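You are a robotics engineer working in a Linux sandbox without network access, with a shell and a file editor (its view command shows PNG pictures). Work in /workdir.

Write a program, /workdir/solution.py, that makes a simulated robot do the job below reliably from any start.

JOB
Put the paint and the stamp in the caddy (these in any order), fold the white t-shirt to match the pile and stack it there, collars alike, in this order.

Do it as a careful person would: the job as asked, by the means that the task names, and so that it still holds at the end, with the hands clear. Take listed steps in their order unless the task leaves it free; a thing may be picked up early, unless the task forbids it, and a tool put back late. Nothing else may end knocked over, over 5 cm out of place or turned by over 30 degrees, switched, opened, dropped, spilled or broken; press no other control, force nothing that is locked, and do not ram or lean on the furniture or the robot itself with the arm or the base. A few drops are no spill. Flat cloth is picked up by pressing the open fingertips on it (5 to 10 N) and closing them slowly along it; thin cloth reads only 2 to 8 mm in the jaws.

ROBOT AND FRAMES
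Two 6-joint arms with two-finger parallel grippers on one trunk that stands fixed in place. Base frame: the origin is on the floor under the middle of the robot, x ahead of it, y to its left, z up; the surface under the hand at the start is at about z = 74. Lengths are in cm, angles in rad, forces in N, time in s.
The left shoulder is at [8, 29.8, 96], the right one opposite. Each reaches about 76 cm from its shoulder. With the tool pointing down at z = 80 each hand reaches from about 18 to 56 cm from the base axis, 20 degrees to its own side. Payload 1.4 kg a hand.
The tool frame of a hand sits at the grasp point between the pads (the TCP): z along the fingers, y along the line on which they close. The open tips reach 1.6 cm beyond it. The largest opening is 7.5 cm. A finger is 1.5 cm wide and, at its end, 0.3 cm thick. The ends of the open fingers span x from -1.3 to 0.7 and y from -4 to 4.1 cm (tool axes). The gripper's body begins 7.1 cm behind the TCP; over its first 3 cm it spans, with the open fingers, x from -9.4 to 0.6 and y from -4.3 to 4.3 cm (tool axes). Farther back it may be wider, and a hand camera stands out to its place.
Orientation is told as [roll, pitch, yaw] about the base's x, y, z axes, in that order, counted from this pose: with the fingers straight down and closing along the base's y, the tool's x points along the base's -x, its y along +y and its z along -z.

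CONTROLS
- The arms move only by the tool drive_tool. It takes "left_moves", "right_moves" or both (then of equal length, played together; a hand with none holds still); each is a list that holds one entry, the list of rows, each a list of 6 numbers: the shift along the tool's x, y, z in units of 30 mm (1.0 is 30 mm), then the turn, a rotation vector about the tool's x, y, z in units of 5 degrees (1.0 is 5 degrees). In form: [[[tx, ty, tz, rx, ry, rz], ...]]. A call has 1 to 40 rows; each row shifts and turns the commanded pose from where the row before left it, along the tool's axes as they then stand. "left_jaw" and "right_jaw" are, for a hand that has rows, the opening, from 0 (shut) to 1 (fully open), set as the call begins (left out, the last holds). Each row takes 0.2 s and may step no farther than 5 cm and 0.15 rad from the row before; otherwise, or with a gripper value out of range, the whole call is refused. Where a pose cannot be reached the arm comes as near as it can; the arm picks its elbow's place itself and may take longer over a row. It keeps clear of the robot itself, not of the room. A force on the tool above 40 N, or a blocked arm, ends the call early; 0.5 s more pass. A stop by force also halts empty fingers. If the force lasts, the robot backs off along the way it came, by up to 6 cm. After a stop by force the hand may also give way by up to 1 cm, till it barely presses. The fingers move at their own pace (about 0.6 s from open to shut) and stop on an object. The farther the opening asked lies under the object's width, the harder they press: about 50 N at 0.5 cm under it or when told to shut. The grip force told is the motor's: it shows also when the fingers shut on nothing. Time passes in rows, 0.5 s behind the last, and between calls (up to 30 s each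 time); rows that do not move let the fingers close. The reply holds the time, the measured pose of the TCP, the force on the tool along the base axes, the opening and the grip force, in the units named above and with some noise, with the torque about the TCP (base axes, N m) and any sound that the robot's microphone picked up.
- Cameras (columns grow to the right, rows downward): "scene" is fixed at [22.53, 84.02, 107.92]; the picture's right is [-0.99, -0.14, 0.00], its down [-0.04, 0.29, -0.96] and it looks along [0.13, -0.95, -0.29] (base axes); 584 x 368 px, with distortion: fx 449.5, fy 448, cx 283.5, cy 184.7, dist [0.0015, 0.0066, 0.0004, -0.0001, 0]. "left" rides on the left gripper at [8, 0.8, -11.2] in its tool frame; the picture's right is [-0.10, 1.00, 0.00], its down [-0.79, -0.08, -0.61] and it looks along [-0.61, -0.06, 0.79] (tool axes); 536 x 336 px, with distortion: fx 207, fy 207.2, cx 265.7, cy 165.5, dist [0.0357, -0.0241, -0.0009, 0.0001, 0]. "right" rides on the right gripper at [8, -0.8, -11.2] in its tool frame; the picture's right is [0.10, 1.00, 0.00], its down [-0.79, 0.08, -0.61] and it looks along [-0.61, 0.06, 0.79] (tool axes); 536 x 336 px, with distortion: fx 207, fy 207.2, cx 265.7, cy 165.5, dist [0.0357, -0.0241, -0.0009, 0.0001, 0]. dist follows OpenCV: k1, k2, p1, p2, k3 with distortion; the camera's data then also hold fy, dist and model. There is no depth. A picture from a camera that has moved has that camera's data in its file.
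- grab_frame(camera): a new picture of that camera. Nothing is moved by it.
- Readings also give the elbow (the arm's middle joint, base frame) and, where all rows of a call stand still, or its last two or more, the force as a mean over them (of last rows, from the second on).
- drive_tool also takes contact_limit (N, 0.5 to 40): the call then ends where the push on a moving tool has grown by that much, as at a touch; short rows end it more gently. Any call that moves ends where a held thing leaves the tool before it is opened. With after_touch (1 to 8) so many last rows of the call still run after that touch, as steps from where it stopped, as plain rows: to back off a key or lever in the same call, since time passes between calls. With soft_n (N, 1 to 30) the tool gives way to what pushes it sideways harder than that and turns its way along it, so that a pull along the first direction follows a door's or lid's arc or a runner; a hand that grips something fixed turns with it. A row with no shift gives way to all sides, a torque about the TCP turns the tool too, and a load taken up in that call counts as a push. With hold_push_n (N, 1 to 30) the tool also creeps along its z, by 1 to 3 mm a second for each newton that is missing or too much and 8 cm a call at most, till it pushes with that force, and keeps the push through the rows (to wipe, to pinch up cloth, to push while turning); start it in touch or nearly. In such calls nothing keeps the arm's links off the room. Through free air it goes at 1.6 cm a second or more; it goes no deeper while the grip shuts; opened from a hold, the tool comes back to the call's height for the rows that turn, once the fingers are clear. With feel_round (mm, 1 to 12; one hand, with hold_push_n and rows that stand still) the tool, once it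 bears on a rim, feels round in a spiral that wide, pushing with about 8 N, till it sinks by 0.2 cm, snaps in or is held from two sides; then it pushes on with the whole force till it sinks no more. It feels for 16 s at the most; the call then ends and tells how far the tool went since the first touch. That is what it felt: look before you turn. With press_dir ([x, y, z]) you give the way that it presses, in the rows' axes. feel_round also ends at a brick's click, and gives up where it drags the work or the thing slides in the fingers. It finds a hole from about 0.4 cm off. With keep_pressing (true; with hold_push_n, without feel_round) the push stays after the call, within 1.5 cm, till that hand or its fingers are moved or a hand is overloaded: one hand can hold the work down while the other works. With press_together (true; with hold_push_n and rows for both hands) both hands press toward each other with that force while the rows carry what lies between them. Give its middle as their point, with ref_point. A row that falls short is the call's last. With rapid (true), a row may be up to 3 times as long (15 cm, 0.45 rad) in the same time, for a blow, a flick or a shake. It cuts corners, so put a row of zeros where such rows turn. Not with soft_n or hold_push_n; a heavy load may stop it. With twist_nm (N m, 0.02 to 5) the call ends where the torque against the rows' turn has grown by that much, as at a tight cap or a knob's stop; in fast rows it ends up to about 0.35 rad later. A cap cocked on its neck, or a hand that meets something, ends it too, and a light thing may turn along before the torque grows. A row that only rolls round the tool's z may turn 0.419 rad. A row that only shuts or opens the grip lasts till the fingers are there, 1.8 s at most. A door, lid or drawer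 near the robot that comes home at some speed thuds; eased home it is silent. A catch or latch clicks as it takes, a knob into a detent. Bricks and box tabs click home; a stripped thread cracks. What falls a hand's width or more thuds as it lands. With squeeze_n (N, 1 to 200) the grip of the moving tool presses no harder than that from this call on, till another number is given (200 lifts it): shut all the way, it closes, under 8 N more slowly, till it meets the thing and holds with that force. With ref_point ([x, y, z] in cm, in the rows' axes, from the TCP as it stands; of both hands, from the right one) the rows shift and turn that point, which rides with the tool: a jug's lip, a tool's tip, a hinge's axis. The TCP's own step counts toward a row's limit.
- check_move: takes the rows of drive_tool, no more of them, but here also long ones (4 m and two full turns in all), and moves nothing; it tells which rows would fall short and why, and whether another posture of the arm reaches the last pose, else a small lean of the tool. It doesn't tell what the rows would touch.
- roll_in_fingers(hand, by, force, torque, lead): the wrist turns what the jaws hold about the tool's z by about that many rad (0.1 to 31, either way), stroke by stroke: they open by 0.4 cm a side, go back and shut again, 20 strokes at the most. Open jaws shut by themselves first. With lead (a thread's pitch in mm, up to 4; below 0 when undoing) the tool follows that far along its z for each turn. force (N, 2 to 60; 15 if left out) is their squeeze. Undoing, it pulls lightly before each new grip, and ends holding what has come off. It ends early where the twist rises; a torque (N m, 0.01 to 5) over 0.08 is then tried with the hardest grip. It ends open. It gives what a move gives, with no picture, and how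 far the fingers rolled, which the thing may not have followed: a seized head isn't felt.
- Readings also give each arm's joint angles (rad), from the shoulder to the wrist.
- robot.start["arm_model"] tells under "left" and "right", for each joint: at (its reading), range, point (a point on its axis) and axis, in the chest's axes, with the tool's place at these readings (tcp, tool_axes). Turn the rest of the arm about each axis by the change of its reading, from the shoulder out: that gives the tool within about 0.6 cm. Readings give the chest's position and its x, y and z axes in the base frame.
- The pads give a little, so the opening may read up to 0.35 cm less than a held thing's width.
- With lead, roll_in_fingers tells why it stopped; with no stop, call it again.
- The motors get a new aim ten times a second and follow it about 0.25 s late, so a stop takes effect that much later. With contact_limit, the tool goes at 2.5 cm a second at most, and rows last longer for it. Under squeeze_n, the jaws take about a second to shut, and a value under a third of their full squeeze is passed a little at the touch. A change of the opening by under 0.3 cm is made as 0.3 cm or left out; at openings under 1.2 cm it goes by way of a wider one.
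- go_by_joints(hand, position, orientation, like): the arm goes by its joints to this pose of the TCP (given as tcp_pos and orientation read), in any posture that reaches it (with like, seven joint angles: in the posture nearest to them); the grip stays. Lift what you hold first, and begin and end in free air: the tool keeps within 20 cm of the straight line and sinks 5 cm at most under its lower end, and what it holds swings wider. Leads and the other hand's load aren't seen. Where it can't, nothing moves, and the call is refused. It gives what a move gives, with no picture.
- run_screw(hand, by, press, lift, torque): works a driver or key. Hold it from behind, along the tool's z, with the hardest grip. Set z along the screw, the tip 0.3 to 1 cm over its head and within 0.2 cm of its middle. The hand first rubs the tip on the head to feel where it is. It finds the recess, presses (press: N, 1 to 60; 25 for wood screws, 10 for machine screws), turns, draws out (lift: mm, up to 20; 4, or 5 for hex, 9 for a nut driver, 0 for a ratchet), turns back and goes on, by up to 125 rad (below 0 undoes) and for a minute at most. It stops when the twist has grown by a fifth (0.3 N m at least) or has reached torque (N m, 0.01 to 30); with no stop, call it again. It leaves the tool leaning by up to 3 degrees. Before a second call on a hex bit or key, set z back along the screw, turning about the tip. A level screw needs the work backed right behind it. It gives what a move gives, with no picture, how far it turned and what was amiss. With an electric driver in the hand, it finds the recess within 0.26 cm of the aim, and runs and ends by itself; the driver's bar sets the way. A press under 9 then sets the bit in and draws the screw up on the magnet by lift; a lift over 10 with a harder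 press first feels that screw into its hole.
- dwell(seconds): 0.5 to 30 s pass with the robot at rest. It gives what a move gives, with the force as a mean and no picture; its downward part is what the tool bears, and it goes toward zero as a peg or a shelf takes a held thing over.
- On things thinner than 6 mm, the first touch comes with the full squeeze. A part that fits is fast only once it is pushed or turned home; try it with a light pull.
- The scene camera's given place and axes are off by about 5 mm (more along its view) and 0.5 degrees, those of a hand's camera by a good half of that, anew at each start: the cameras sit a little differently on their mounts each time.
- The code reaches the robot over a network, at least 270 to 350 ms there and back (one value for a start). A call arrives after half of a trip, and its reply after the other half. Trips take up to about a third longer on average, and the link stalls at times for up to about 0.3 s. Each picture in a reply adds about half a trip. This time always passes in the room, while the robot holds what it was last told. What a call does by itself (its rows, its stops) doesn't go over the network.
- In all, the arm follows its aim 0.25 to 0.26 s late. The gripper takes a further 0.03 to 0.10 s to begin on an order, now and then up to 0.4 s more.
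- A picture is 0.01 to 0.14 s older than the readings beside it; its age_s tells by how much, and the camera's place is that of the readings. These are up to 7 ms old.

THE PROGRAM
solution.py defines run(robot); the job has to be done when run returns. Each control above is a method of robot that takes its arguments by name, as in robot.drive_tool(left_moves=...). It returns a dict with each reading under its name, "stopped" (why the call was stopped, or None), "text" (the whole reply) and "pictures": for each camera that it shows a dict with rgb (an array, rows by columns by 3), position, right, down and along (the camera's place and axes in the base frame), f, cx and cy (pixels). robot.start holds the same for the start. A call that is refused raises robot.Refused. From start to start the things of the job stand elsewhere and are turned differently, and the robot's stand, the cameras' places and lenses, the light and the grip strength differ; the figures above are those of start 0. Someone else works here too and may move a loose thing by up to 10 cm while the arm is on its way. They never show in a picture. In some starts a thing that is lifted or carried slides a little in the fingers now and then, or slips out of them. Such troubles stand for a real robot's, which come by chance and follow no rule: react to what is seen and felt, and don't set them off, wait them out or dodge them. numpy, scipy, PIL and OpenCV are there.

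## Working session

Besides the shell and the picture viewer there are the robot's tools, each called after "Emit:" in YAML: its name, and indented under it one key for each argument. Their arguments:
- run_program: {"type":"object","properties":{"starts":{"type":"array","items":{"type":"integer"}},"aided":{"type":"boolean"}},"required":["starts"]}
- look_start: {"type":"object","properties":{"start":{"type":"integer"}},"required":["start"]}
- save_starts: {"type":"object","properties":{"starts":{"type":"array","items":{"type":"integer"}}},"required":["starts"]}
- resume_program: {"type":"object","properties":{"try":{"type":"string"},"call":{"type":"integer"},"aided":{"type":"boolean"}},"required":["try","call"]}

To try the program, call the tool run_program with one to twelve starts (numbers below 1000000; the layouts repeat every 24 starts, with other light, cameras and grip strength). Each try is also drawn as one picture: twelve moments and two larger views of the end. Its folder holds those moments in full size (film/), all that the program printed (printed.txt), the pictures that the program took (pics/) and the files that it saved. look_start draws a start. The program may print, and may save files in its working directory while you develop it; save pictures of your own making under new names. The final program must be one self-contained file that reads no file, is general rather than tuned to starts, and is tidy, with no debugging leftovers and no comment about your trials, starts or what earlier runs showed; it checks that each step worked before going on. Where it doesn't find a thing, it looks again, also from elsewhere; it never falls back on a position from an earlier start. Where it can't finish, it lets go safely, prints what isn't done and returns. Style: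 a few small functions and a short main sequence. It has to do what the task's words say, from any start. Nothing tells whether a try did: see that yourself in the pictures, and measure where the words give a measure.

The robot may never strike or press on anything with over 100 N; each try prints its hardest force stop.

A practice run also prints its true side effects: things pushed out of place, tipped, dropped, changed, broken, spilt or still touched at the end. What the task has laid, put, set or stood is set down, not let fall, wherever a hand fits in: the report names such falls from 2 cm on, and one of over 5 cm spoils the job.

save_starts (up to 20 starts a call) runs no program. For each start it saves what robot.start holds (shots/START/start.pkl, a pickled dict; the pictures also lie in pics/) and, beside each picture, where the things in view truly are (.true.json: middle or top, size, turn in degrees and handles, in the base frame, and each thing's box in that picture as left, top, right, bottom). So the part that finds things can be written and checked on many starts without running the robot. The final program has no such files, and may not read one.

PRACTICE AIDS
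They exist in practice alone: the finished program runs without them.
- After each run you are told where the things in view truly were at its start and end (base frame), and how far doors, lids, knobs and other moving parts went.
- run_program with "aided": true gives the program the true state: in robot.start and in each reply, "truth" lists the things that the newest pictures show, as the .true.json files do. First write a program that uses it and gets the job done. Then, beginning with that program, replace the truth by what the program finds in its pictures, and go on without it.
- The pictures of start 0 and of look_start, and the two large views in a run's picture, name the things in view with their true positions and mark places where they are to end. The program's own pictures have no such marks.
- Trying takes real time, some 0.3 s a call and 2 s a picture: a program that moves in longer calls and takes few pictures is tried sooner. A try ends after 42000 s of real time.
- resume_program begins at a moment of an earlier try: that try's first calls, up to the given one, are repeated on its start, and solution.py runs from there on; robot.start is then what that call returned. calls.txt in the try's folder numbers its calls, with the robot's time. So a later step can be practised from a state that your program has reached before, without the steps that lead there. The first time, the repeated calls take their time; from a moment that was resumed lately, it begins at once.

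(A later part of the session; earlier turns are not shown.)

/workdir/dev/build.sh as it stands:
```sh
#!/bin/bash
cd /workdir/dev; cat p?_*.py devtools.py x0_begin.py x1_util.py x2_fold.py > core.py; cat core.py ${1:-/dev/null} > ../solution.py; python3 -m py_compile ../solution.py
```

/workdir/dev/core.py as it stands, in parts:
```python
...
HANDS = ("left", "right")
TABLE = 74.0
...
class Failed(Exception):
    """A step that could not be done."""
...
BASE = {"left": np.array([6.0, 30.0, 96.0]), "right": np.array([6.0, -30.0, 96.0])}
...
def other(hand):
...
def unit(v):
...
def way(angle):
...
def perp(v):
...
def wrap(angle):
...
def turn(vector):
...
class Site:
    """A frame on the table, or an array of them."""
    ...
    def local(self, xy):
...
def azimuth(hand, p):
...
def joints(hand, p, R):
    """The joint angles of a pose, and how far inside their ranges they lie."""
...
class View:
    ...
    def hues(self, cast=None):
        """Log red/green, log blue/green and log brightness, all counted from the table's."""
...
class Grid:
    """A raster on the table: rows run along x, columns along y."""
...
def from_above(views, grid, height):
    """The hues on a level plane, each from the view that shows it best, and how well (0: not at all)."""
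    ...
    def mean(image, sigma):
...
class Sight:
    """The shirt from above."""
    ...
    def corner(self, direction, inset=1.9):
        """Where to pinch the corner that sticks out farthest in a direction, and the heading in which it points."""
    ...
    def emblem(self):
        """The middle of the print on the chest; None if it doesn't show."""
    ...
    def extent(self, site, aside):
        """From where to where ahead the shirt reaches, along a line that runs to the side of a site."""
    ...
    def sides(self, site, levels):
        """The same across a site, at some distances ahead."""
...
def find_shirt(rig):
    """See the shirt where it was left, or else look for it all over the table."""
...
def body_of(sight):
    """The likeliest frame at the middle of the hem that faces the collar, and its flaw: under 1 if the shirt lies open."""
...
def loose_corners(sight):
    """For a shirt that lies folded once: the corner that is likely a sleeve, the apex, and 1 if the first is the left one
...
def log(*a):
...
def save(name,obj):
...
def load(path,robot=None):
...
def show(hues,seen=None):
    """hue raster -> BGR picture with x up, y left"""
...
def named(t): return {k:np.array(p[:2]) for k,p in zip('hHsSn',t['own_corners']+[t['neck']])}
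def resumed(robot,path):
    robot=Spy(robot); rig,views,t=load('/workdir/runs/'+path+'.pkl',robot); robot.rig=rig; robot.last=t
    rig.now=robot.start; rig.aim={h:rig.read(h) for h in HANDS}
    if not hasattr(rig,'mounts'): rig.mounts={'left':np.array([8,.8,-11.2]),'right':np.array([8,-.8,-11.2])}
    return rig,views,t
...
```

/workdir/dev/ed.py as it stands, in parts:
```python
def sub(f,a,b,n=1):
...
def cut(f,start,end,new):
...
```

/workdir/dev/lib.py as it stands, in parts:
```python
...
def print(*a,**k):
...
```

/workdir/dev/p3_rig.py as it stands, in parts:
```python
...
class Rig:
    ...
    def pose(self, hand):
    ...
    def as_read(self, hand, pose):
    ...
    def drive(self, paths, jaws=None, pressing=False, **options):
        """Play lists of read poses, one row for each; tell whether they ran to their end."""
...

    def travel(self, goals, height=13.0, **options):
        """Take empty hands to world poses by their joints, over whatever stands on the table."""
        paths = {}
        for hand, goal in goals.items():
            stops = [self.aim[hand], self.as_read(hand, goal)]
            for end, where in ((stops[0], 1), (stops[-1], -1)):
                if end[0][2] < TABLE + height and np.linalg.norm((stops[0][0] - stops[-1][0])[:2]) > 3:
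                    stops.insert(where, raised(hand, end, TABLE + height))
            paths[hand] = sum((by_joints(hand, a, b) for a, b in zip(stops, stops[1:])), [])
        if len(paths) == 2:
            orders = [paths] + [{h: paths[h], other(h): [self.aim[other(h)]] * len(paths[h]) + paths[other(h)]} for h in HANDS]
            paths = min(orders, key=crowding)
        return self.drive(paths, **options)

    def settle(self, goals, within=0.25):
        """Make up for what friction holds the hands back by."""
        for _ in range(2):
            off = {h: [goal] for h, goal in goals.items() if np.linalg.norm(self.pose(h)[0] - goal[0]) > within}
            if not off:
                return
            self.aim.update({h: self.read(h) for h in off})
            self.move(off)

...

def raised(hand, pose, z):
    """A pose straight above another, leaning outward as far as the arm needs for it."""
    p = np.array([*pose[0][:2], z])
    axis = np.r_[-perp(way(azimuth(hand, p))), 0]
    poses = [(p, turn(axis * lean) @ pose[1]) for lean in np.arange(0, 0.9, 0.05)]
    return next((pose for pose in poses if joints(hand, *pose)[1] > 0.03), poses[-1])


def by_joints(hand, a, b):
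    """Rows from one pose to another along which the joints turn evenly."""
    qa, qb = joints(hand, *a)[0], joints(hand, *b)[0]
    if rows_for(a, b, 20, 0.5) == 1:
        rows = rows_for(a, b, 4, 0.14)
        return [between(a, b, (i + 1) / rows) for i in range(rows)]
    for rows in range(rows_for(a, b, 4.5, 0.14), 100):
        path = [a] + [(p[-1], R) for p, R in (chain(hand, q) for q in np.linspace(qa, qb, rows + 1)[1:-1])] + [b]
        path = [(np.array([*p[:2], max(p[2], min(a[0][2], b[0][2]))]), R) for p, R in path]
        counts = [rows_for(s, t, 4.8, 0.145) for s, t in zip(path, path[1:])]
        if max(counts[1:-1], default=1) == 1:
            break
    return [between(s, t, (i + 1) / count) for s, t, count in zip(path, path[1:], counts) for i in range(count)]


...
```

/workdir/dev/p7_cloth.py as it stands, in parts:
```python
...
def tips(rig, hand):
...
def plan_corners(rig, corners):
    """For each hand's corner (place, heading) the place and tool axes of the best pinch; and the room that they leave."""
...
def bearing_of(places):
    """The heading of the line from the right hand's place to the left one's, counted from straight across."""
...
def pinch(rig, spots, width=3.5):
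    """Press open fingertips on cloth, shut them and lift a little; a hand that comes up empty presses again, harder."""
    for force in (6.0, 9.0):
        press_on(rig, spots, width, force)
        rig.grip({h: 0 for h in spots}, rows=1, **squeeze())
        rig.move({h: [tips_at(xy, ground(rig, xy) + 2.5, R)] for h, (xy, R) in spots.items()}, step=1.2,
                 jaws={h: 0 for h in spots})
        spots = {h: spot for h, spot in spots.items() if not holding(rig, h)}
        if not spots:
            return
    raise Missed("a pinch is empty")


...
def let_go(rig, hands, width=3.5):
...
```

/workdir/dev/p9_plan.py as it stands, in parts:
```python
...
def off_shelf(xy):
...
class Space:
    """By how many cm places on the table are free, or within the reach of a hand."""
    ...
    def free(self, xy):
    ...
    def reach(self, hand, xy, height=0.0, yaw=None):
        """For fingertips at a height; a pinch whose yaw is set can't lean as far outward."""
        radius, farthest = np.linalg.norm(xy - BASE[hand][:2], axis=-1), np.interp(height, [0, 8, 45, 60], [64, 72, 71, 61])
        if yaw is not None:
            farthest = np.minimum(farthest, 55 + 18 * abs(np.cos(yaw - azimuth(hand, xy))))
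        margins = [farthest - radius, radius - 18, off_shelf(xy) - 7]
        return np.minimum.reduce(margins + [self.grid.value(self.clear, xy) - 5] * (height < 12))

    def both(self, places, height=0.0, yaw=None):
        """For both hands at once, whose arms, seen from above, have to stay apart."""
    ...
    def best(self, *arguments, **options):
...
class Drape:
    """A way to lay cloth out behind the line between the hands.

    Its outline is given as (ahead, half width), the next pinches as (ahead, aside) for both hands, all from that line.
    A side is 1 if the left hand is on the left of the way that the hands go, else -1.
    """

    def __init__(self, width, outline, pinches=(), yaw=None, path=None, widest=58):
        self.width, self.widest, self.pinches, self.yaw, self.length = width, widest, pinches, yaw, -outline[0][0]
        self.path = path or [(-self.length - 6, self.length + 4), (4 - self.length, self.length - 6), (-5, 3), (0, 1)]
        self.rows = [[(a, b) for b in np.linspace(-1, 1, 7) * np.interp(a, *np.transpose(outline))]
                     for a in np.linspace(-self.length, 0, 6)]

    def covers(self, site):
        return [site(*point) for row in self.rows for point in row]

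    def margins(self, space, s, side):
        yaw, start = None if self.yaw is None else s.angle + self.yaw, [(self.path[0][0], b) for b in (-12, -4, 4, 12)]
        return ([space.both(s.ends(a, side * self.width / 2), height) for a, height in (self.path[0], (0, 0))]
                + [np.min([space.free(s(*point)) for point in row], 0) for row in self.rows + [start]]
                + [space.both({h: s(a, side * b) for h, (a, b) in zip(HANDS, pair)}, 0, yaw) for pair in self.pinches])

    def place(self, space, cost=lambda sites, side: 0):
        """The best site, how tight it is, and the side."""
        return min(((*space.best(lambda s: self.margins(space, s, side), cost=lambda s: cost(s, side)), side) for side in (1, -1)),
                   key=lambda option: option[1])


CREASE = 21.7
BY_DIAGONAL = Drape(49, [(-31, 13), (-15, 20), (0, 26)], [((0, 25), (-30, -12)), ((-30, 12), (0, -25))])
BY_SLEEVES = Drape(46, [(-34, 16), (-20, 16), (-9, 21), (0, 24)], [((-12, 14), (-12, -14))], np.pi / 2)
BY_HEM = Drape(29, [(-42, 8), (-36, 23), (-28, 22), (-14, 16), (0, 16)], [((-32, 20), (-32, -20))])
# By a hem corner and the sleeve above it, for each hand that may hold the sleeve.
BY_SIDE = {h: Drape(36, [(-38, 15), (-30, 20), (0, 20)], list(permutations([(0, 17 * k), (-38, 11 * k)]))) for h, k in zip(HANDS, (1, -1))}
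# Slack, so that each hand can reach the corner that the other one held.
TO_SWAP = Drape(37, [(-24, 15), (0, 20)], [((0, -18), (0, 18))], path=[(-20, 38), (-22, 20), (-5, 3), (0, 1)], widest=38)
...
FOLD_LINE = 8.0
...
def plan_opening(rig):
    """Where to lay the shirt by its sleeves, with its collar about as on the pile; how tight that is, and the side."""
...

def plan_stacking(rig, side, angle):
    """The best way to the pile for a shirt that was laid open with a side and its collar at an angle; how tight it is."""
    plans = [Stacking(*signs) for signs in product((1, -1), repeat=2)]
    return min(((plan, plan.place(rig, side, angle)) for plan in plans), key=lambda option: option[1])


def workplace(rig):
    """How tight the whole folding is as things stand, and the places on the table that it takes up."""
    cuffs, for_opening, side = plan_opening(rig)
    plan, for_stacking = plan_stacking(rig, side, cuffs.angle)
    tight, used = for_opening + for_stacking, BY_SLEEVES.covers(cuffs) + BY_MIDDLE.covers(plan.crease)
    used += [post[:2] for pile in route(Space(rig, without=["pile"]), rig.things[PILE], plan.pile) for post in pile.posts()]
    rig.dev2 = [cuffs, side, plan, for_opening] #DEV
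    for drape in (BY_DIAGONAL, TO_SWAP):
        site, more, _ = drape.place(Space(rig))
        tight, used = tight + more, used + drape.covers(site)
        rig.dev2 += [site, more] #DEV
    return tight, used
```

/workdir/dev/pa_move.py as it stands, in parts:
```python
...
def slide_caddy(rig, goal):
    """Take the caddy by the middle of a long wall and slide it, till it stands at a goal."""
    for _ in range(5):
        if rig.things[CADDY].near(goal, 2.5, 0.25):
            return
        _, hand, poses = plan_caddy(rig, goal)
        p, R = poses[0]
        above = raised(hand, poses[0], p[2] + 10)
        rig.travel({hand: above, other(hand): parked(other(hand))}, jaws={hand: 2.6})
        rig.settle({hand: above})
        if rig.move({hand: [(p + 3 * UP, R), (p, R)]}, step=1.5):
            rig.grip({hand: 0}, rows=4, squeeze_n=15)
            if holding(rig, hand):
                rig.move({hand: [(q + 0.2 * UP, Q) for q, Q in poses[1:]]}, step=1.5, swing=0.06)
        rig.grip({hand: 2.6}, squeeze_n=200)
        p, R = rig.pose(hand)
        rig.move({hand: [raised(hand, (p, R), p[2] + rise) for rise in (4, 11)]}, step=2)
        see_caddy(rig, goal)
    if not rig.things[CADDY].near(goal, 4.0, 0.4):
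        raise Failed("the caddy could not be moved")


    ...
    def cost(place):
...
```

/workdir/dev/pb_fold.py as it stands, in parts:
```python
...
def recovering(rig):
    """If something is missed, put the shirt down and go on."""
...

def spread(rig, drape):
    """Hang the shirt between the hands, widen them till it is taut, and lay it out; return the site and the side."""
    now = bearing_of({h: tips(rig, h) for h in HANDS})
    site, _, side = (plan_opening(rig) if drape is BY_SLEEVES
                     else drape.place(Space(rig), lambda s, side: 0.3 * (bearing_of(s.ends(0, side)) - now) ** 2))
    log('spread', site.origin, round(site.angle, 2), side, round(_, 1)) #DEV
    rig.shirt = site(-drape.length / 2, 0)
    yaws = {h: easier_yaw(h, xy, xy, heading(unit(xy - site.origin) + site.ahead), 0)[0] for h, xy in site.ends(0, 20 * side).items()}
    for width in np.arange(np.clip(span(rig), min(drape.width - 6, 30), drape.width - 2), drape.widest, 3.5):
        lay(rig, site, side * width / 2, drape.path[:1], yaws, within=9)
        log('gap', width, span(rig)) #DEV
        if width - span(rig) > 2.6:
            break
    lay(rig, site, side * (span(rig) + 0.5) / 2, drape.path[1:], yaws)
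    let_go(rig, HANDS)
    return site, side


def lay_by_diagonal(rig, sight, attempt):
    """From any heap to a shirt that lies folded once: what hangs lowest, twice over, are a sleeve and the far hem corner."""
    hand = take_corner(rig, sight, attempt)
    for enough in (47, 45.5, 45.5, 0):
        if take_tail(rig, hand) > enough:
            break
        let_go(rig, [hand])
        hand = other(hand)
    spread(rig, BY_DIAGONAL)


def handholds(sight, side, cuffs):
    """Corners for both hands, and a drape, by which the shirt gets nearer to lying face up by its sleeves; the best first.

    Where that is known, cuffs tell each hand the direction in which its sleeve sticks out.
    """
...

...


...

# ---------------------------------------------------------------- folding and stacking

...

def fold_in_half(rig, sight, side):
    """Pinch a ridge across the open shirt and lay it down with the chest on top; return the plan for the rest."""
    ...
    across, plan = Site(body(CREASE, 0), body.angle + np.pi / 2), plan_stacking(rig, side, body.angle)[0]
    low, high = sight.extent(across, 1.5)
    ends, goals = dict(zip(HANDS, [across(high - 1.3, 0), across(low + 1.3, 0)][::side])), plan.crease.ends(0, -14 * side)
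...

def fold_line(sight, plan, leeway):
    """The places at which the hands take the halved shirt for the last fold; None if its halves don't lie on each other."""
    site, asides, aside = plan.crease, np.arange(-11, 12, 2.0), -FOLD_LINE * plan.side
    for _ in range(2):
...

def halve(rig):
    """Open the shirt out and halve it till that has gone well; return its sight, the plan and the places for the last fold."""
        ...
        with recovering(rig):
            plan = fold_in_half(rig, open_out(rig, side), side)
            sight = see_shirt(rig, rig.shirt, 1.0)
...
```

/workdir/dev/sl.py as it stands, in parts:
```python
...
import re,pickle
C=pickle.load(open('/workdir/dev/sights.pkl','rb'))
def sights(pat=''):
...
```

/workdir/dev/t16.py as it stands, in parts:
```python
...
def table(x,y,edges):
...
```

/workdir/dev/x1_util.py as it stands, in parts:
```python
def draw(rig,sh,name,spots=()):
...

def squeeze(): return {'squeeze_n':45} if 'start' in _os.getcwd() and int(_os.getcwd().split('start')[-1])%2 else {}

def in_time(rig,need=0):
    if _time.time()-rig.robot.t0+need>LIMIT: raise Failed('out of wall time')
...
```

```bash
cd /workdir; for s in 75 76 77; do grep -E "fold_in_half|^HALVED" runs/036_start$s/log.txt | sed -E 's/F\[[^]]*\]//g; s/t=[0-9.]+ //; s/ g[0-9.]+//g' | grep -v -E "press_on|let_go" | cut -c1-170; done
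```

```text
#259 w=4325 _and_stack/halve/fold_in_half/pinch/grip | l [52.17 -6.72 75.6 ]  o0.26 | r [ 50.92 -37.67  75.65]  o0.29
#260 w=4363 _and_stack/halve/fold_in_half/pinch/move | l [52.14 -6.29 76.94]  o0.26 | r [ 50.81 -37.59  77.55]  o0.26
#261 w=4423 halve/fold_in_half/lift_line/sweep/move | l [51.24 -6.39 99.46]  o0.26 | r [ 50.63 -37.95 100.01]  o0.26
#262 w=4472 halve/fold_in_half/lay/sweep/move | l [69.44 -3.14 97.81]  o0.26 | r [ 51.02 -27.07  99.44]  o0.26
#263 w=4553 halve/fold_in_half/lay/sweep/move | l [46.02 17.67 76.59]  o0.23 | r [26.67 -5.87 76.96]  o0.26
HALVED [37.3   6.79] 2.3597632828049315 depths [19.76 18.75 17.62 15.77] width 35.70866505092293 print [-6.34  0.82] area 678.75
#308 w=5463 _and_stack/halve/fold_in_half/pinch/grip | l [ 53.64 -10.5   75.68]  o0.23 | r [ 57.64 -39.76  75.42]  o0.29
#309 w=5512 _and_stack/halve/fold_in_half/pinch/move | l [ 53.6  -10.08  77.46]  o0.23 | r [ 57.87 -39.69  77.67]  o0.29
#310 w=5564 halve/fold_in_half/lift_line/sweep/move | l [53.12 -9.48 99.19]  o0.23 | r [ 57.37 -39.92  99.92]  o0.29
#311 w=5630 halve/fold_in_half/lay/sweep/move | l [69.29 -2.96 97.76]  o0.23 | r [ 51.29 -26.79  98.8 ]  o0.29
#312 w=5757 halve/fold_in_half/lay/sweep/move | l [45.82 17.48 76.54]  o0.23 | r [26.38 -5.58 76.91]  o0.29
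HALVED [37.    6.46] 2.362992822189828 depths [20.79 21.41 18.8  17.56] width 34.47186077420764 print [-7.81  0.3 ] area 740.75
#210 w=4198 _and_stack/halve/fold_in_half/pinch/grip | l [60.57 17.49 75.81]  o0.31 | r [ 58.42 -11.73  75.38]  o0.24
#211 w=4241 _and_stack/halve/fold_in_half/pinch/move | l [60.44 18.03 77.57]  o0.31 | r [ 58.65 -12.02  77.82]  o0.23
#212 w=4300 halve/fold_in_half/lift_line/sweep/move | l [59.86 18.14 99.68]  o0.3 | r [ 57.79 -12.05  99.63]  o0.23
#213 w=4356 halve/fold_in_half/lay/sweep/move | l [58.09 34.2  98.89]  o0.3 | r [57.52  4.01 98.64]  o0.23
#214 w=4455 halve/fold_in_half/lay/sweep/move | l [26.82 34.47 76.95]  o0.3 | r [26.55  4.7  76.62]  o0.23
HALVED [25.55 17.58] 3.164855097403368 depths [20.55 21.62 16.4  19.02] width 37.28062730312223 print [-7.38 -1.85] area 777.3125
#255 w=5661 _and_stack/halve/fold_in_half/pinch/grip | l [58.29 16.   75.71]  o0.4 | r [ 61.48 -15.05  75.48]  o0.47
#256 w=5721 _and_stack/halve/fold_in_half/pinch/move | l [58.28 16.13 77.41]  o0.39 | r [ 61.02 -15.17  78.07]  o0.46
#257 w=5801 halve/fold_in_half/lift_line/sweep/move | l [57.5  15.18 99.58]  o0.37 | r [ 60.55 -14.11 100.92]  o0.45 stops so far: 1 stopped in row 9 (right hand): the ar
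#258 w=5870 halve/fold_in_half/lay/sweep/move | l [58.3  35.47 99.68]  o0.37 | r [57.75  3.68 98.6 ]  o0.45 stops so far: 1
#259 w=5965 halve/fold_in_half/lay/sweep/move | l [26.69 35.59 76.96]  o0.39 | r [26.4   4.55 76.87]  o0.46 stops so far: 1
HALVED [25.14 17.16] 3.1263838908447057 depths [20.48 20.51 20.07 20.16] width 36.76856209030152 print [-6.06 -1.39] area 737.0625
#295 w=6264 _and_stack/halve/fold_in_half/pinch/grip | l [53.66 -3.61 76.  ]  o0.27 | r [ 50.68 -34.53  75.71]  o0.29
#296 w=6302 _and_stack/halve/fold_in_half/pinch/move | l [53.47 -3.17 77.35]  o0.27 | r [ 50.77 -34.4   77.56]  o0.29
#297 w=6359 halve/fold_in_half/lift_line/sweep/move | l [52.71 -3.04 99.67]  o0.26 | r [ 50.62 -34.48 100.07]  o0.29
#298 w=6400 halve/fold_in_half/lay/sweep/move | l [69.53 -2.74 98.07]  o0.26 | r [ 50.94 -27.13  99.35]  o0.29
#299 w=6483 halve/fold_in_half/lay/sweep/move | l [46.21 17.65 76.52]  o0.26 | r [26.32 -5.94 77.14]  o0.29
HALVED [37.74  6.74] 2.3561943908655225 depths [19.8  18.03 19.09 15.38] width 35.88566923301045 print [-6.22  1.07] area 680.5
```

```bash
cd /workdir/dev; cat > t39.py <<'E'
from core import *
import glob,sys
T=[]
for f in sorted(sum([glob.glob('/workdir/runs/'+g+'/h*.pkl') for g in sys.argv[1:]],[])):
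    rig,views,t=load(f); sight=Sight(rig,views,rig.shirt,1.0)
    L=[l for l in open(f.rsplit('/',1)[0]+'/log.txt') if l.startswith(('HALVED','TRUTH h'))]
    k=[i for i,l in enumerate(L) if l.startswith('TRUTH '+f.split('/')[-1][:-4]+' ')][0]; w=L[k-1].replace('[',' ').replace(']',' ').split()
    site=Site([float(w[1]),float(w[2])],float(w[3])); e=sight.emblem(); N=named(t)
    print(f[-16:-4],'print',e is not None and site.local(e),{k:tuple(np.round(site.local(p),1).tolist()) for k,p in N.items() if k in 'hHn'})
    g=Grid((-28,-26),(6,26),0.12); g.xy=site(g.xy[...,:1],g.xy[...,1:]); hues,seen=from_above(views,g,0.8); im=show(hues,seen)
    for k,p in N.items():
        a,b=site.local(p); cv2.putText(im,k,(int(im.shape[1]-(b+26)/.12)-3,int(im.shape[0]-(a+28)/.12)+3),0,.45,(255,0,0))
    cv2.putText(im,f[-14:-4],(3,14),0,.5,(0,0,255)); T.append(im)
T+=[T[0]*0]*(-len(T)%3)
cv2.imwrite('v.png',np.vstack([np.hstack(T[i:i+3]) for i in range(0,len(T),3)]))
E
python3 t39.py '036*'
```

```text
start75/h273 print [-6.34  0.82] {'h': (-13.0, -18.0), 'H': (-17.0, 12.9), 'n': (-19.7, -1.0)}
start75/h324 print [-7.8   0.31] {'h': (-14.4, -16.1), 'H': (-17.1, 13.2), 'n': (-21.6, -1.9)}
start76/h222 print [-7.38 -1.85] {'h': (-18.9, -18.6), 'H': (-21.4, 12.0), 'n': (-21.4, -0.6)}
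start76/h267 print [-6.06 -1.39] {'h': (-20.7, -17.7), 'H': (-20.8, 13.4), 'n': (-8.3, -0.9)}
start77/h309 print [-6.22  1.06] {'h': (-15.3, -17.3), 'H': (-18.5, 13.9), 'n': (-19.3, -0.6)}
```

View /workdir/dev/v.png

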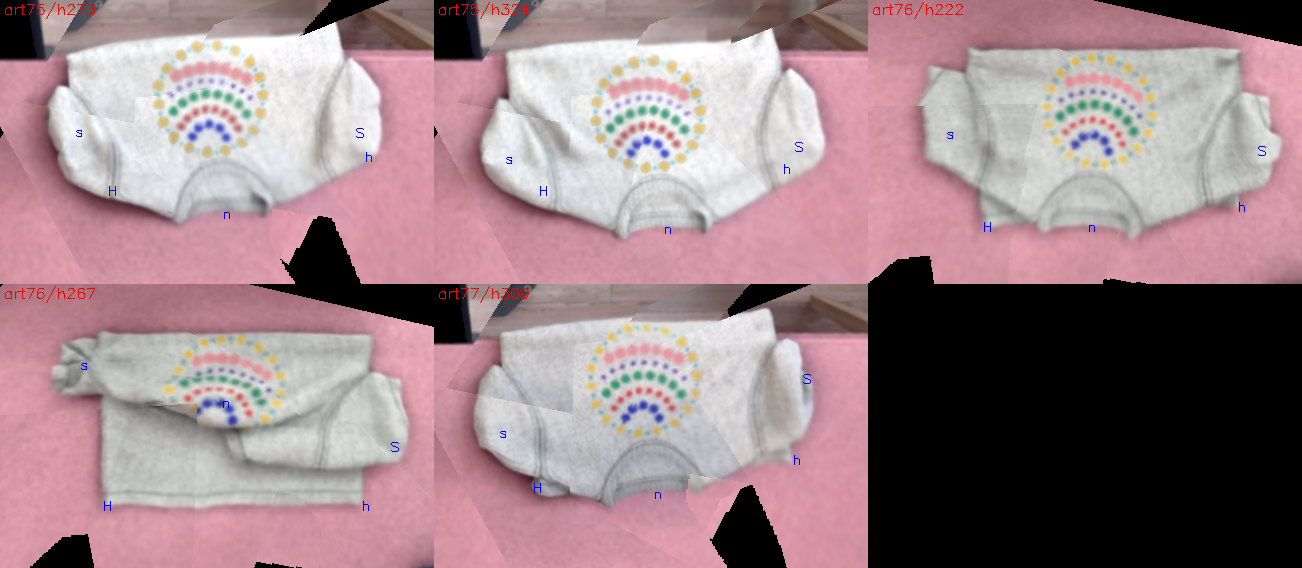

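```bash
cd /workdir/dev; cat > t40.py <<'E'
from core import *
import glob,sys,pickle
S=[]
for f in sorted(glob.glob('/workdir/runs/03[56]*/o*.pkl')):
    rig,views,t=load(f)
    if not t: continue
    s=Sight(rig,views,t['centre'],0.5)
    if s.area<700: continue
    s.views=None; s.hues=s.hues.astype('f4'); S.append((f[14:-4].replace('_start','/'),s,t))
save('/workdir/dev/sights',S); print(len(S))
E
python3 t40.py; ls -la sights.pkl
cat > t41.py <<'E'
from core import *
S=load('sights.pkl')
for name,sight,t in S:
    body,flaw=body_of(sight)
    if flaw>2.2: continue
    levels=np.arange(7,20,2.)
    widths, sleeves = np.diff(sight.sides(body, levels)), np.abs(sight.sides(body, range(22, 44))).max(0)
    hems, tops = np.transpose([sight.extent(body, b) for b in (-8, -4, 0, 4, 8)])
    N={k:body.local(p) for k,p in named(t).items()}; e=sight.emblem()
    print(name,'fl %.1f'%flaw,'w %.1f %.1f'%(widths.min(),widths.max()),'hem %.1f'%np.ptp(hems),'top %.0f %.0f'%(tops.min(),tops.max()),'slv %.0f'%sleeves.min(),'pr',e is not None and body.local(e).round(1),'h %.1f %.1f n %.0f'%(N['h'][0],N['H'][0],N['n'][0]),'up' if N['S'][1]>N['s'][1] else 'down')
E
python3 t41.py
```

```text
154
-rw-r--r-- 1 agent agent 352934919 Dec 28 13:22 sights.pkl
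035/48/o172 fl 0.4 w 30.8 31.2 hem 0.2 top 31 32 slv 25 pr False h 1.0 0.2 n 21 down
035/48/o192 fl 0.5 w 29.7 30.1 hem 0.2 top 38 40 slv 19 pr [26.5  1.2] h 5.6 2.3 n 38 up
035/48/o286 fl 0.2 w 30.5 30.8 hem 0.3 top 33 34 slv 23 pr False h -0.8 0.4 n 25 down
035/48/o310 fl 0.3 w 30.8 31.4 hem 0.2 top 40 42 slv 19 pr [27.8  0.1] h 2.8 3.2 n 40 up
035/49/o330 fl 0.5 w 30.8 31.3 hem 1.3 top 32 33 slv 23 pr [26.9 -0.1] h -0.7 1.4 n 23 up
035/49/o432 fl 0.3 w 31.5 31.7 hem 0.6 top 31 32 slv 23 pr [26.7 -0.2] h -0.4 1.6 n 22 up
035/52/o255 fl 0.3 w 30.5 31.8 hem 0.6 top 33 33 slv 19 pr False h 0.2 -0.9 n 27 down
035/52/o281 fl 0.3 w 30.3 31.0 hem 0.2 top 39 40 slv 22 pr [27.3 -0. ] h 6.6 4.6 n 40 up
035/53/o232 fl 1.3 w 27.8 30.3 hem 0.5 top 39 41 slv 22 pr False h 0.7 3.6 n 39 down
035/53/o255 fl 0.8 w 29.7 30.9 hem 0.8 top 40 42 slv 17 pr False h -0.5 1.1 n 41 down
035/53/o328 fl 0.8 w 30.4 31.6 hem 1.9 top 37 40 slv 22 pr False h 0.8 -2.0 n 38 down
035/55/o261 fl 0.6 w 31.2 32.5 hem 1.0 top 37 38 slv 19 pr [28.5  0. ] h -0.8 0.4 n 35 up
035/55/o286 fl 1.1 w 30.1 30.8 hem 0.7 top 39 41 slv 17 pr [26.8 -0.9] h -0.4 0.1 n 40 up
035/56/o202 fl 0.5 w 32.2 32.4 hem 0.3 top 38 39 slv 20 pr [26.9 -0.5] h 1.7 0.0 n 38 up
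035/56/o298 fl 0.5 w 30.2 32.0 hem 1.3 top 32 33 slv 24 pr [26.7  0.3] h 2.7 -0.3 n 26 up
035/57/o227 fl 0.3 w 31.0 31.8 hem 0.4 top 36 38 slv 21 pr [26.2  0. ] h 0.9 0.4 n 36 up
035/57/o326 fl 0.3 w 30.5 31.1 hem 0.8 top 32 33 slv 23 pr [26.9 -0.1] h 2.9 -0.8 n 24 up
035/58/o191 fl 1.1 w 28.3 31.5 hem 2.0 top 32 33 slv 19 pr [27.1 -2.4] h 0.1 2.9 n 25 up
035/58/o274 fl 0.7 w 30.4 31.2 hem 1.8 top 33 34 slv 22 pr [27.6  0.2] h 2.0 -1.0 n 27 up
035/60/o244 fl 0.3 w 30.8 31.8 hem 0.4 top 37 39 slv 22 pr [26.6 -0.4] h -0.9 -0.1 n 37 up
035/60/o337 fl 0.7 w 31.1 31.6 hem 1.6 top 33 33 slv 25 pr False h -2.8 0.6 n 26 down
035/60/o359 fl 0.5 w 30.0 30.8 hem 1.1 top 38 40 slv 23 pr [25.9  0.8] h 5.4 3.7 n 39 up
035/61/o285 fl 0.3 w 30.9 31.8 hem 0.7 top 31 32 slv 23 pr False h 0.2 3.1 n 23 down
035/61/o310 fl 0.7 w 31.1 31.4 hem 0.9 top 40 41 slv 18 pr [27.9  1.1] h 1.4 4.3 n 40 up
035/61/o499 fl 0.3 w 30.6 31.3 hem 0.7 top 34 34 slv 24 pr [28.2  0. ] h 1.5 0.1 n 29 up
035/65/o302 fl 0.4 w 31.5 32.0 hem 0.5 top 33 33 slv 19 pr [27.6 -1.1] h -0.3 0.9 n 24 up
035/65/o508 fl 2.0 w 30.7 35.1 hem 5.0 top 38 39 slv 21 pr [26.  2.] h -4.1 1.6 n 38 up
035/65/o531 fl 1.0 w 31.5 31.8 hem 1.6 top 35 37 slv 17 pr [27.8 -0.4] h 0.1 -0.9 n 35 up
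036/72/o180 fl 0.9 w 28.7 31.1 hem 0.8 top 40 41 slv 18 pr False h 4.8 0.1 n 40 down
036/72/o206 fl 0.3 w 31.0 31.3 hem 0.3 top 31 32 slv 20 pr False h 1.9 0.1 n 20 up
036/72/o247 fl 1.3 w 29.8 31.0 hem 0.8 top 36 38 slv 16 pr False h 0.3 1.3 n 37 down
036/72/o264 fl 1.9 w 27.1 30.0 hem 4.7 top 32 39 slv 14 pr False h 30.1 1.5 n 15 up
036/73/o191 fl 1.2 w 28.0 31.2 hem 2.2 top 28 30 slv 22 pr [24.1 -4.6] h -0.6 1.9 n 30 up
036/73/o237 fl 0.9 w 30.4 31.6 hem 1.1 top 29 34 slv 19 pr [27.1 -1.5] h -0.2 1.5 n 25 up
036/73/o258 fl 0.9 w 30.3 31.3 hem 1.5 top 29 34 slv 19 pr [27.3 -2. ] h -0.4 1.8 n 25 up
036/73/o282 fl 1.2 w 31.7 31.9 hem 0.5 top 28 30 slv 21 pr [25.4 -0.7] h 0.1 0.6 n 21 up
036/73/o307 fl 1.2 w 30.7 31.1 hem 0.6 top 28 30 slv 20 pr [25.3 -1.2] h 0.4 1.0 n 18 up
036/73/o332 fl 1.5 w 31.3 31.6 hem 0.3 top 28 29 slv 21 pr [25.5 -1.6] h 0.4 0.4 n 18 up
036/75/o186 fl 1.1 w 28.5 30.6 hem 2.7 top 39 42 slv 19 pr False h -2.2 4.1 n 41 down
036/75/o210 fl 0.3 w 31.4 31.9 hem 0.4 top 33 33 slv 23 pr False h 0.9 0.6 n 24 up
036/75/o234 fl 0.8 w 31.5 32.0 hem 2.0 top 39 41 slv 19 pr [26.6 -0.2] h -2.4 -0.6 n 41 up
036/75/o255 fl 0.6 w 32.1 32.6 hem 0.4 top 35 38 slv 19 pr [28.8  0.1] h 0.5 0.9 n 33 up
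036/75/o304 fl 0.7 w 31.0 32.2 hem 0.6 top 32 34 slv 18 pr [27.6 -0.6] h 1.5 1.6 n 23 up
036/76/o206 fl 0.5 w 30.0 31.3 hem 1.3 top 31 31 slv 24 pr [26.5  0. ] h 1.4 -0.1 n 20 up
036/76/o251 fl 0.7 w 31.2 32.0 hem 0.9 top 30 32 slv 20 pr [25.9 -0.4] h 0.6 0.3 n 20 up
036/76/o296 fl 1.3 w 30.9 31.6 hem 0.7 top 28 31 slv 20 pr [25.1 -0.3] h 1.0 0.6 n 18 up
036/77/o226 fl 1.4 w 30.0 31.6 hem 0.9 top 38 40 slv 16 pr False h 0.6 0.6 n 36 down
036/77/o247 fl 2.0 w 30.9 32.2 hem 3.1 top 27 27 slv 15 pr False h 25.8 24.8 n 13 down
036/77/o269 fl 0.7 w 30.6 31.2 hem 1.8 top 39 41 slv 20 pr [26.4 -1.4] h -0.6 0.6 n 40 up
036/77/o291 fl 0.5 w 31.4 32.3 hem 0.4 top 39 40 slv 20 pr [28.4 -0.5] h 0.6 0.2 n 39 up
036/79/o358 fl 1.9 w 26.9 29.9 hem 1.8 top 35 38 slv 14 pr False h -3.4 1.8 n 35 down
036/80/o200 fl 0.4 w 31.5 32.0 hem 1.0 top 32 32 slv 23 pr False h 0.1 2.1 n 22 up
036/80/o245 fl 0.5 w 32.1 32.3 hem 0.3 top 31 32 slv 23 pr False h 0.5 0.8 n 22 down
036/81/o202 fl 0.4 w 31.5 32.1 hem 0.2 top 32 32 slv 24 pr False h 0.8 1.0 n 23 up
036/81/o244 fl 0.5 w 31.5 32.3 hem 1.0 top 33 34 slv 24 pr False h 2.4 -0.2 n 29 down
036/84/o204 fl 0.3 w 30.3 31.3 hem 0.8 top 33 33 slv 23 pr False h 0.4 2.4 n 23 up
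036/84/o242 fl 0.9 w 28.9 29.4 hem 1.2 top 35 38 slv 20 pr False h -0.3 2.4 n 38 down
036/84/o283 fl 0.4 w 31.5 32.0 hem 0.6 top 32 33 slv 21 pr False h 0.4 3.0 n 24 up
036/85/o190 fl 0.4 w 31.7 32.0 hem 0.7 top 34 35 slv 21 pr [26.5 -0.5] h 0.4 1.1 n 31 up
036/85/o233 fl 0.8 w 30.3 32.1 hem 0.4 top 34 36 slv 18 pr [28.4 -2.6] h 1.1 1.5 n 31 up
036/85/o254 fl 0.8 w 30.3 31.9 hem 0.4 top 34 36 slv 18 pr [28.1 -2.4] h 1.1 1.4 n 31 up
036/85/o277 fl 1.3 w 29.8 30.5 hem 1.1 top 35 36 slv 16 pr [29.6 -3.1] h 1.0 1.8 n 29 up
036/85/o298 fl 1.6 w 29.9 30.4 hem 0.5 top 35 36 slv 15 pr [29.5 -2.8] h 0.5 1.3 n 28 up
036/85/o322 fl 0.4 w 31.0 31.3 hem 0.3 top 41 43 slv 19 pr [29.5 -1.5] h 0.8 0.8 n 42 up
036/89/o173 fl 1.7 w 27.9 28.7 hem 4.2 top 39 41 slv 22 pr False h 1.1 3.8 n 40 down
036/89/o219 fl 0.5 w 31.7 32.1 hem 0.6 top 31 33 slv 20 pr False h 0.4 -0.1 n 22 up
036/89/o266 fl 0.7 w 31.7 32.9 hem 0.3 top 32 33 slv 23 pr False h 0.7 0.1 n 24 down
```

```bash
cd /workdir/dev; rm sights.pkl; cat > e37.py <<'E'
from ed import *
# --- raised as a method on world poses; travel tries again
cut('p3_rig.py','def raised(hand, pose, z):','def by_joints(','')
cut('p3_rig.py','    def travel(self','    def settle(self','''    def raised(self, hand, pose, z):
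        """A pose straight above another, leaning outward as far as the arm needs for it."""
        p = np.array([*pose[0][:2], z])
        axis = np.r_[-perp(way(azimuth(hand, p))), 0]
        poses = {lean: (p, turn(axis * lean) @ pose[1]) for lean in np.arange(0, 0.9, 0.05)}
        return poses[max(poses, key=lambda lean: min(joints(hand, *self.as_read(hand, poses[lean]))[1], 0.09) - 0.05 * lean)]

    def way_to(self, hand, goal):
        """Rows that take a hand to a pose by its joints, over whatever stands on the table."""
        ends = self.pose(hand), goal
        far = np.linalg.norm((ends[0][0] - goal[0])[:2]) > 3
        stops = [self.raised(hand, end, TABLE + 13) for end in ends if far and end[0][2] < TABLE + 12.5] + [goal]
        stops = [self.aim[hand]] + [self.as_read(hand, stop) for stop in stops]
        return sum((by_joints(hand, a, b) for a, b in zip(stops, stops[1:])), [])

    def travel(self, goals, **options):
        """Take empty hands to world poses; one that can't go on draws back toward its own side and tries again."""
        for _ in range(3):
            paths = {h: self.way_to(h, goal) for h, goal in goals.items()}
            if len(paths) == 2:
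                in_turn = [{h: paths[h], other(h): [self.aim[other(h)]] * len(paths[h]) + paths[other(h)]} for h in HANDS]
                paths = min([paths] + in_turn, key=crowding)
            self.drive(paths, **options)
            stuck = {h: self.aim[h] for h in goals if f"{h} hand out of reach" in self.now["text"]}
            if not stuck:
                return
            self.drive({h: [(p + 4 * unit(BASE[h] + [36, 0, -4] - p), R)] for h, (p, R) in stuck.items()})

''')
for f in 'p7_cloth.py','pa_move.py': sub(f,'raised(h','rig.raised(h',0)
sub('p7_cloth.py',', **squeeze())',')')
cut('x1_util.py','def squeeze()','def in_time','')
# --- planning
sub('p9_plan.py','off_shelf(xy) - 7]','2 * (off_shelf(xy) - 8)]')
cut('p9_plan.py','    Its outline is given','CREASE = ','''    Its outline is given as (ahead, half width), the next pinches as (ahead, aside) for both hands, all from that line;
    of pinches that are a choice, one will do.  A side is 1 if the left hand is on the left of the way that the hands go, else -1.
    """

    def __init__(self, width, outline, pinches=(), choice=False, yaw=None, path=None, widest=58):
        self.width, self.widest, self.length = width, widest, -outline[0][0]
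        self.pinches, self.choice, self.yaw = pinches, choice, yaw
        self.path = path or [(-self.length - 6, self.length + 4), (4 - self.length, self.length - 6), (-5, 3), (0, 1)]
        self.rows = [[(a, b) for b in np.linspace(-1, 1, 7) * np.interp(a, *np.transpose(outline))]
                     for a in np.linspace(-self.length, 3, 6)]

    def covers(self, site):
        return [site(*point) for row in self.rows for point in row]

    def margins(self, space, s, side):
        yaw, start = None if self.yaw is None else s.angle + self.yaw, [(self.path[0][0], b) for b in (-12, -4, 4, 12)]
        pinches = [space.both({h: s(a, side * b) for h, (a, b) in zip(HANDS, pair)}, 0, yaw) for pair in self.pinches]
        return ([space.both(s.ends(a, side * self.width / 2), height) for a, height in (self.path[0], (0, 0))]
                + [np.min([space.free(s(*point)) for point in row], 0) for row in self.rows + [start]]
                + ([np.max(pinches, 0), np.maximum(np.min(pinches, 0), -3)] if self.choice else pinches))

    def place(self, space, cost=lambda sites, side: 0, sides=(1, -1)):
        """The best site, how tight it is, and the side."""
        return min(((*space.best(lambda s: self.margins(space, s, side), cost=lambda s: cost(s, side)), side) for side in sides),
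                   key=lambda option: option[1])


''')
sub('p9_plan.py','CREASE = 21.7','CREASE = 22.0')
sub('p9_plan.py','[((-12, 14), (-12, -14))], np.pi / 2)','[((-12, 14), (-12, -14))], yaw=np.pi / 2)')
sub('p9_plan.py','[((-32, 20), (-32, -20))])','[((-19, 14), (-19, -14))], yaw=np.pi / 2)')
sub('p9_plan.py','''list(permutations([(0, 17 * k), (-38, 11 * k)]))) for h, k in zip(HANDS, (1, -1))}''','''list(permutations([(0, 17 * k), (-38, 11 * k)])), choice=True)
           for h, k in zip(HANDS, (1, -1))}''')
sub('p9_plan.py','''def plan_stacking(rig''','''def plan_drape(rig, drape, bearing=None):
    """The same for any drape: the open shirt lies alike by its hem and its sleeves, the rest with little turning of the hands."""
    if drape not in (BY_SLEEVES, BY_HEM):
        return drape.place(Space(rig), lambda s, side: 0 if bearing is None else 0.3 * (bearing_of(s.ends(0, side)) - bearing) ** 2)
    cuffs, tight, side = plan_opening(rig)
    if drape is BY_SLEEVES:
        return cuffs, tight, side
    return drape.place(Space(rig), lambda s, side: wrap(s.angle + np.pi - cuffs.angle) ** 2, [-side])


def plan_stacking(rig''')
cut('p9_plan.py','    for drape in (BY_DIAGONAL, TO_SWAP):','        rig.dev2 += ','''    for drape, weight in ((BY_DIAGONAL, 1), (TO_SWAP, 1), (BY_HEM, 0.5), (BY_SIDE["left"], 0.2), (BY_SIDE["right"], 0.2)):
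        site, more, _ = plan_drape(rig, drape)
        tight, used = tight + weight * more, used + drape.covers(site)
''')
# --- opening out
cut('pb_fold.py','def spread(rig','    rig.shirt = site(-drape','''def spread(rig, drape, site, side):
    """Hang the shirt between the hands, widen them till it is taut, and lay it out at a site."""
    log('spread', site.origin, round(site.angle, 2), side) #DEV
''')
sub('pb_fold.py','''    let_go(rig, HANDS)
    return site, side
''','''    let_go(rig, HANDS)
''')
sub('pb_fold.py','''    spread(rig, BY_DIAGONAL)
''','''    site, _, side = plan_drape(rig, BY_DIAGONAL, bearing_of({h: tips(rig, h) for h in HANDS}))
    spread(rig, BY_DIAGONAL, site, side)
''')
cut('pb_fold.py','def handholds(','# ---------------------------------------------------------------- folding and stacking','''def flopped(sight, body):
    """Whether the collar has flopped over or under, as it does when the shirt hangs by its sleeves; it may hide the print."""
    return sight.extent(body, 0)[1] < 35


def handholds(sight, side, cuffs, last):
    """Corners for both hands, and a drape, by which the shirt gets nearer to lying open and face up; the best first.

    Where that is known, cuffs tell each hand the direction in which its sleeve sticks out.
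    """
    def both_ways(corners, drapes=(BY_SLEEVES, TO_SWAP)):
        return list(zip((dict(zip(HANDS, corners)), dict(zip(HANDS, corners[::-1]))), drapes))

    (body, flaw), loose, shows = body_of(sight), loose_corners(sight), sight.emblem() is not None
    holds = both_ways([sight.corner(cuffs[h]) for h in HANDS]) if cuffs else []
    if flaw < 1.5 or (body and sight.area > 1150):
        facing = side if shows or flopped(sight, body) else -side
        sleeves, hem = ([sight.corner(unit(k * body.aside + lead * body.ahead)) for k in (facing, -facing)] for lead in (0.2, -1))
        by_sleeves, by_hem = both_ways(sleeves), both_ways(hem, (BY_HEM, BY_HEM))
        hem_first = last is not BY_HEM and (flopped(sight, body) or (shows and last is BY_SLEEVES))
        return holds + (by_hem + by_sleeves if hem_first else by_sleeves + by_hem)
    if cuffs or not loose:
        return holds
    if np.linalg.norm(loose[0][0] - loose[1][0]) >= 34:
        return both_ways(loose[:2][::(side if shows else -side) * loose[2]])
    return sorted(both_ways(loose[:2], BY_SIDE.values()), key=lambda hold: -hold[0]["left"][0][1])


def lay_by_corners(rig, holds):
    """Lay the shirt out by the first of some handholds that the hands can reach; return its drape, or None."""
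    for corners, drape in holds:
        spots, room = plan_corners(rig, corners)
        log('   hold', [k for k, v in globals().items() if v is drape], corners['left'][0], corners['right'][0], round(room, 2)) #DEV
        if room > -0.02:
            site, _, side = plan_drape(rig, drape, bearing_of({h: xy for h, (xy, yaw) in corners.items()}))
            log('   tight', round(_, 1)) #DEV
            pinch(rig, spots)
            rig.cuffs = None
            spread(rig, drape, site, side)
            if drape is TO_SWAP:
                rig.cuffs = {h: unit(xy - site.origin) for h, xy in site.ends(0.4, -side).items()}
            return drape
    return None


def waist_of(sight, last, trusting):
    """The frame of the line on which to halve a shirt that lies open with its face up; None if it doesn't."""
    (body, flaw), emblem, asides = body_of(sight), sight.emblem(), np.arange(-10, 11, 2.0)
    if flaw >= 1:
        return None
    if last is BY_SLEEVES and (trusting if flopped(sight, body) else emblem is not None):
        return Site(body(CREASE, 0), body.angle - np.arctan(np.polyfit(asides, [sight.extent(body, b)[0] for b in asides], 1)[0]))
    if emblem is None or flopped(sight, body):
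        return None
    return Site(body(body.local(emblem)[0] - 6.8, 0), body.angle)


def open_out(rig, side, trusting):
    """Handle the shirt till it lies ready for halving; return its sight and its waist.

    If trusting, a shirt that was laid by its sleeves will do with its collar flopped.
    """
    drape, in_a_row = None, 0
    for attempt in range(18):
        sight = find_shirt(rig)
        waist = waist_of(sight, drape, trusting)
        log('LIE', attempt, 'area', sight.area, 'face', sight.emblem() is not None, 'flaw', round(body_of(sight)[1], 2), 'cuffs', bool(rig.cuffs), 'waist', waist and (waist.origin, round(waist.angle, 2), Space(rig).both(waist.ends(0, 14 * side), 0, waist.angle + np.pi / 2))); draw(rig, sight, f'o{rig.robot.n}', [c for hold in handholds(sight, side, rig.cuffs, drape)[:1] for c in hold[0].values()]) #DEV
        if waist and Space(rig).both(waist.ends(0, 14 * side), 0, waist.angle + np.pi / 2) > -3:
            return sight, waist
        in_time(rig) #DEV
        holds = handholds(sight, side, rig.cuffs, drape) if in_a_row < 7 else []
        drape, in_a_row = None, in_a_row + 1
        with recovering(rig):
            drape = lay_by_corners(rig, holds)
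            if not drape:
                rig.cuffs, in_a_row = None, 0
                lay_by_diagonal(rig, sight, attempt)
    raise Failed("the shirt could not be opened out")


''')
cut('pb_fold.py','def fold_in_half(','    low, high','''def fold_in_half(rig, sight, waist, side):
    """Pinch a ridge across the open shirt and lay it down with the chest on top; return the plan for the rest."""
    across, plan = Site(waist.origin, waist.angle + np.pi / 2), plan_stacking(rig, side, waist.angle)[0]
''')
cut('pb_fold.py','    site, asides, aside = plan.crease','def halve(','''    site, asides, aside, emblem = plan.crease, np.arange(-11, 12, 2.0), -FOLD_LINE * plan.side, sight.emblem()
    if emblem is None:
        log('HALVED', site.origin, site.angle, 'no print') #DEV
        return None
    for _ in range(3):
        slope, offset = np.polyfit(asides, [sight.extent(site, b)[1] for b in asides], 1)
        site = Site(site(offset, 0), site.angle - np.arctan(slope))
        site = Site(site(0, site.local(emblem)[1]), site.angle)
    depths = [-sight.extent(site, k * aside)[0] for k in (0.9, -0.9, 1.55, -1.55)]
    sleeves, middle = np.abs(sight.sides(site, range(-16, -2))).max(0), sight.sides(site, [-1]).mean()
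    flaws = [abs(site.local(emblem)[0] + 7.4) / 0.9, abs(middle) / 1.6, abs(depths[0] - depths[1]) / 1.7, (19.5 - sleeves.min()) / 2]
    log('HALVED', site.origin, site.angle, 'depths', np.array(depths), 'sleeves', sleeves, 'middle', round(middle, 1), 'print', site.local(emblem), 'flaws', np.array(flaws), 'area', sight.area) #DEV
    if max(flaws) > leeway:
        return None
    # Both halves have to be in the pinch; the hem shows beside the shoulders.
    depth = min(0.8 * depths[2] + 0.2 * depths[3] - 1.5, 11.4 - site.local(emblem)[0])
    return dict(zip(HANDS, [site(-depth, aside), site(sight.extent(site, aside)[1] - 1.2, aside)][::plan.collar]))


''')
sub('pb_fold.py','plan = fold_in_half(rig, open_out(rig, side), side)','plan = fold_in_half(rig, *open_out(rig, side, trusting=attempt == 0), side)')
E
python3 e37.py && ./build.sh e_full.py && cat t20.py
```

```text
from core import *
import core,sys,time
from t19 import pic,S
from multiprocessing import Pool
class R: truth=None
def one(n):
    L=[]; core.log=lambda *a:L.append(a); rig,heap=S[n]; t0=time.time(); caddy=rig.things[CADDY]; home=rig.things[PILE]; rig.robot=R
    st=rig.note(berth(caddy,Thing(STAMP,[0,0,0]),[])); pa=rig.note(berth(caddy,Thing(PAINT,[0,0,0]),[st])); rig.obstacles.pop('shirt',0); rig.heap=heap[::20]
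    im,px,poly=pic(rig); poly(heap[::20],(200,200,200))
    park=parking(rig); poly(park.hull(),(160,130,0)); msg=f'{n} {L[-1][1]} {time.time()-t0:.0f}s'
    if park is not caddy:
        with rig.minding(heap[::20],6): room,hand,poses=plan_caddy(rig,park)
        with rig.ignoring('caddy'): msg+=f' {hand} room {room:.2f} start {rig.room(hand,poses[0],2.6):.2f} tilt {np.arccos(-poses[0][1][2,2]):.1f} twist {twist_of(hand,poses[0]):.1f}'
        cv2.polylines(im,[np.array([px(p[0]) for p in poses])],False,(160,130,0))
        rig.note(park); st=rig.note(berth(park,Thing(STAMP,[0,0,0]),[])); pa=rig.note(berth(park,Thing(PAINT,[0,0,0]),[st]))
        msg+=f' back {plan_caddy(rig,caddy)[0]:.2f}'
    t,used=workplace(rig); X,side,plan,tx,D,td,W,tw=rig.dev2
    poly(BY_SLEEVES.covers(X),(0,160,0),2); poly(BY_MIDDLE.covers(plan.crease),(0,0,0),2); poly(BY_DIAGONAL.covers(D),(200,150,255)); poly(TO_SWAP.covers(W),(255,200,150)); poly(plan.pile.hull(),(0,180,200))
    with rig.minding(BY_MIDDLE.covers(plan.crease),3): room,hand,poses=plan_slide(rig,home,plan.pile,[(0,0,k*np.pi/6) for k in range(12)],4.2,0,['pile'])
    cv2.polylines(im,[np.array([px(p[0]) for p in poses])],False,(0,180,200))
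    msg+=f' | all {t:.1f} X {tx:.1f} {plan.dev[:3]} D {td:.1f} W {tw:.1f} drag {hand} {room:.2f}'
    cv2.putText(im,f'{n}',(5,42),0,.8,(0,0,255),2); return im[20:-25],msg
if __name__=='__main__':
    with Pool(2) as p: Q=p.map(one,[int(a) for a in sys.argv[1:]] or range(24))
    for im,m in Q: print(m.replace('np.float64','').replace('array',''))
    T=[r[0] for r in Q]
    cv2.imwrite('v.png',cv2.resize(np.vstack([np.hstack(T[i:i+6]) for i in range(0,len(T),6)]),None,fx=.7,fy=.7,interpolation=cv2.INTER_AREA))
```

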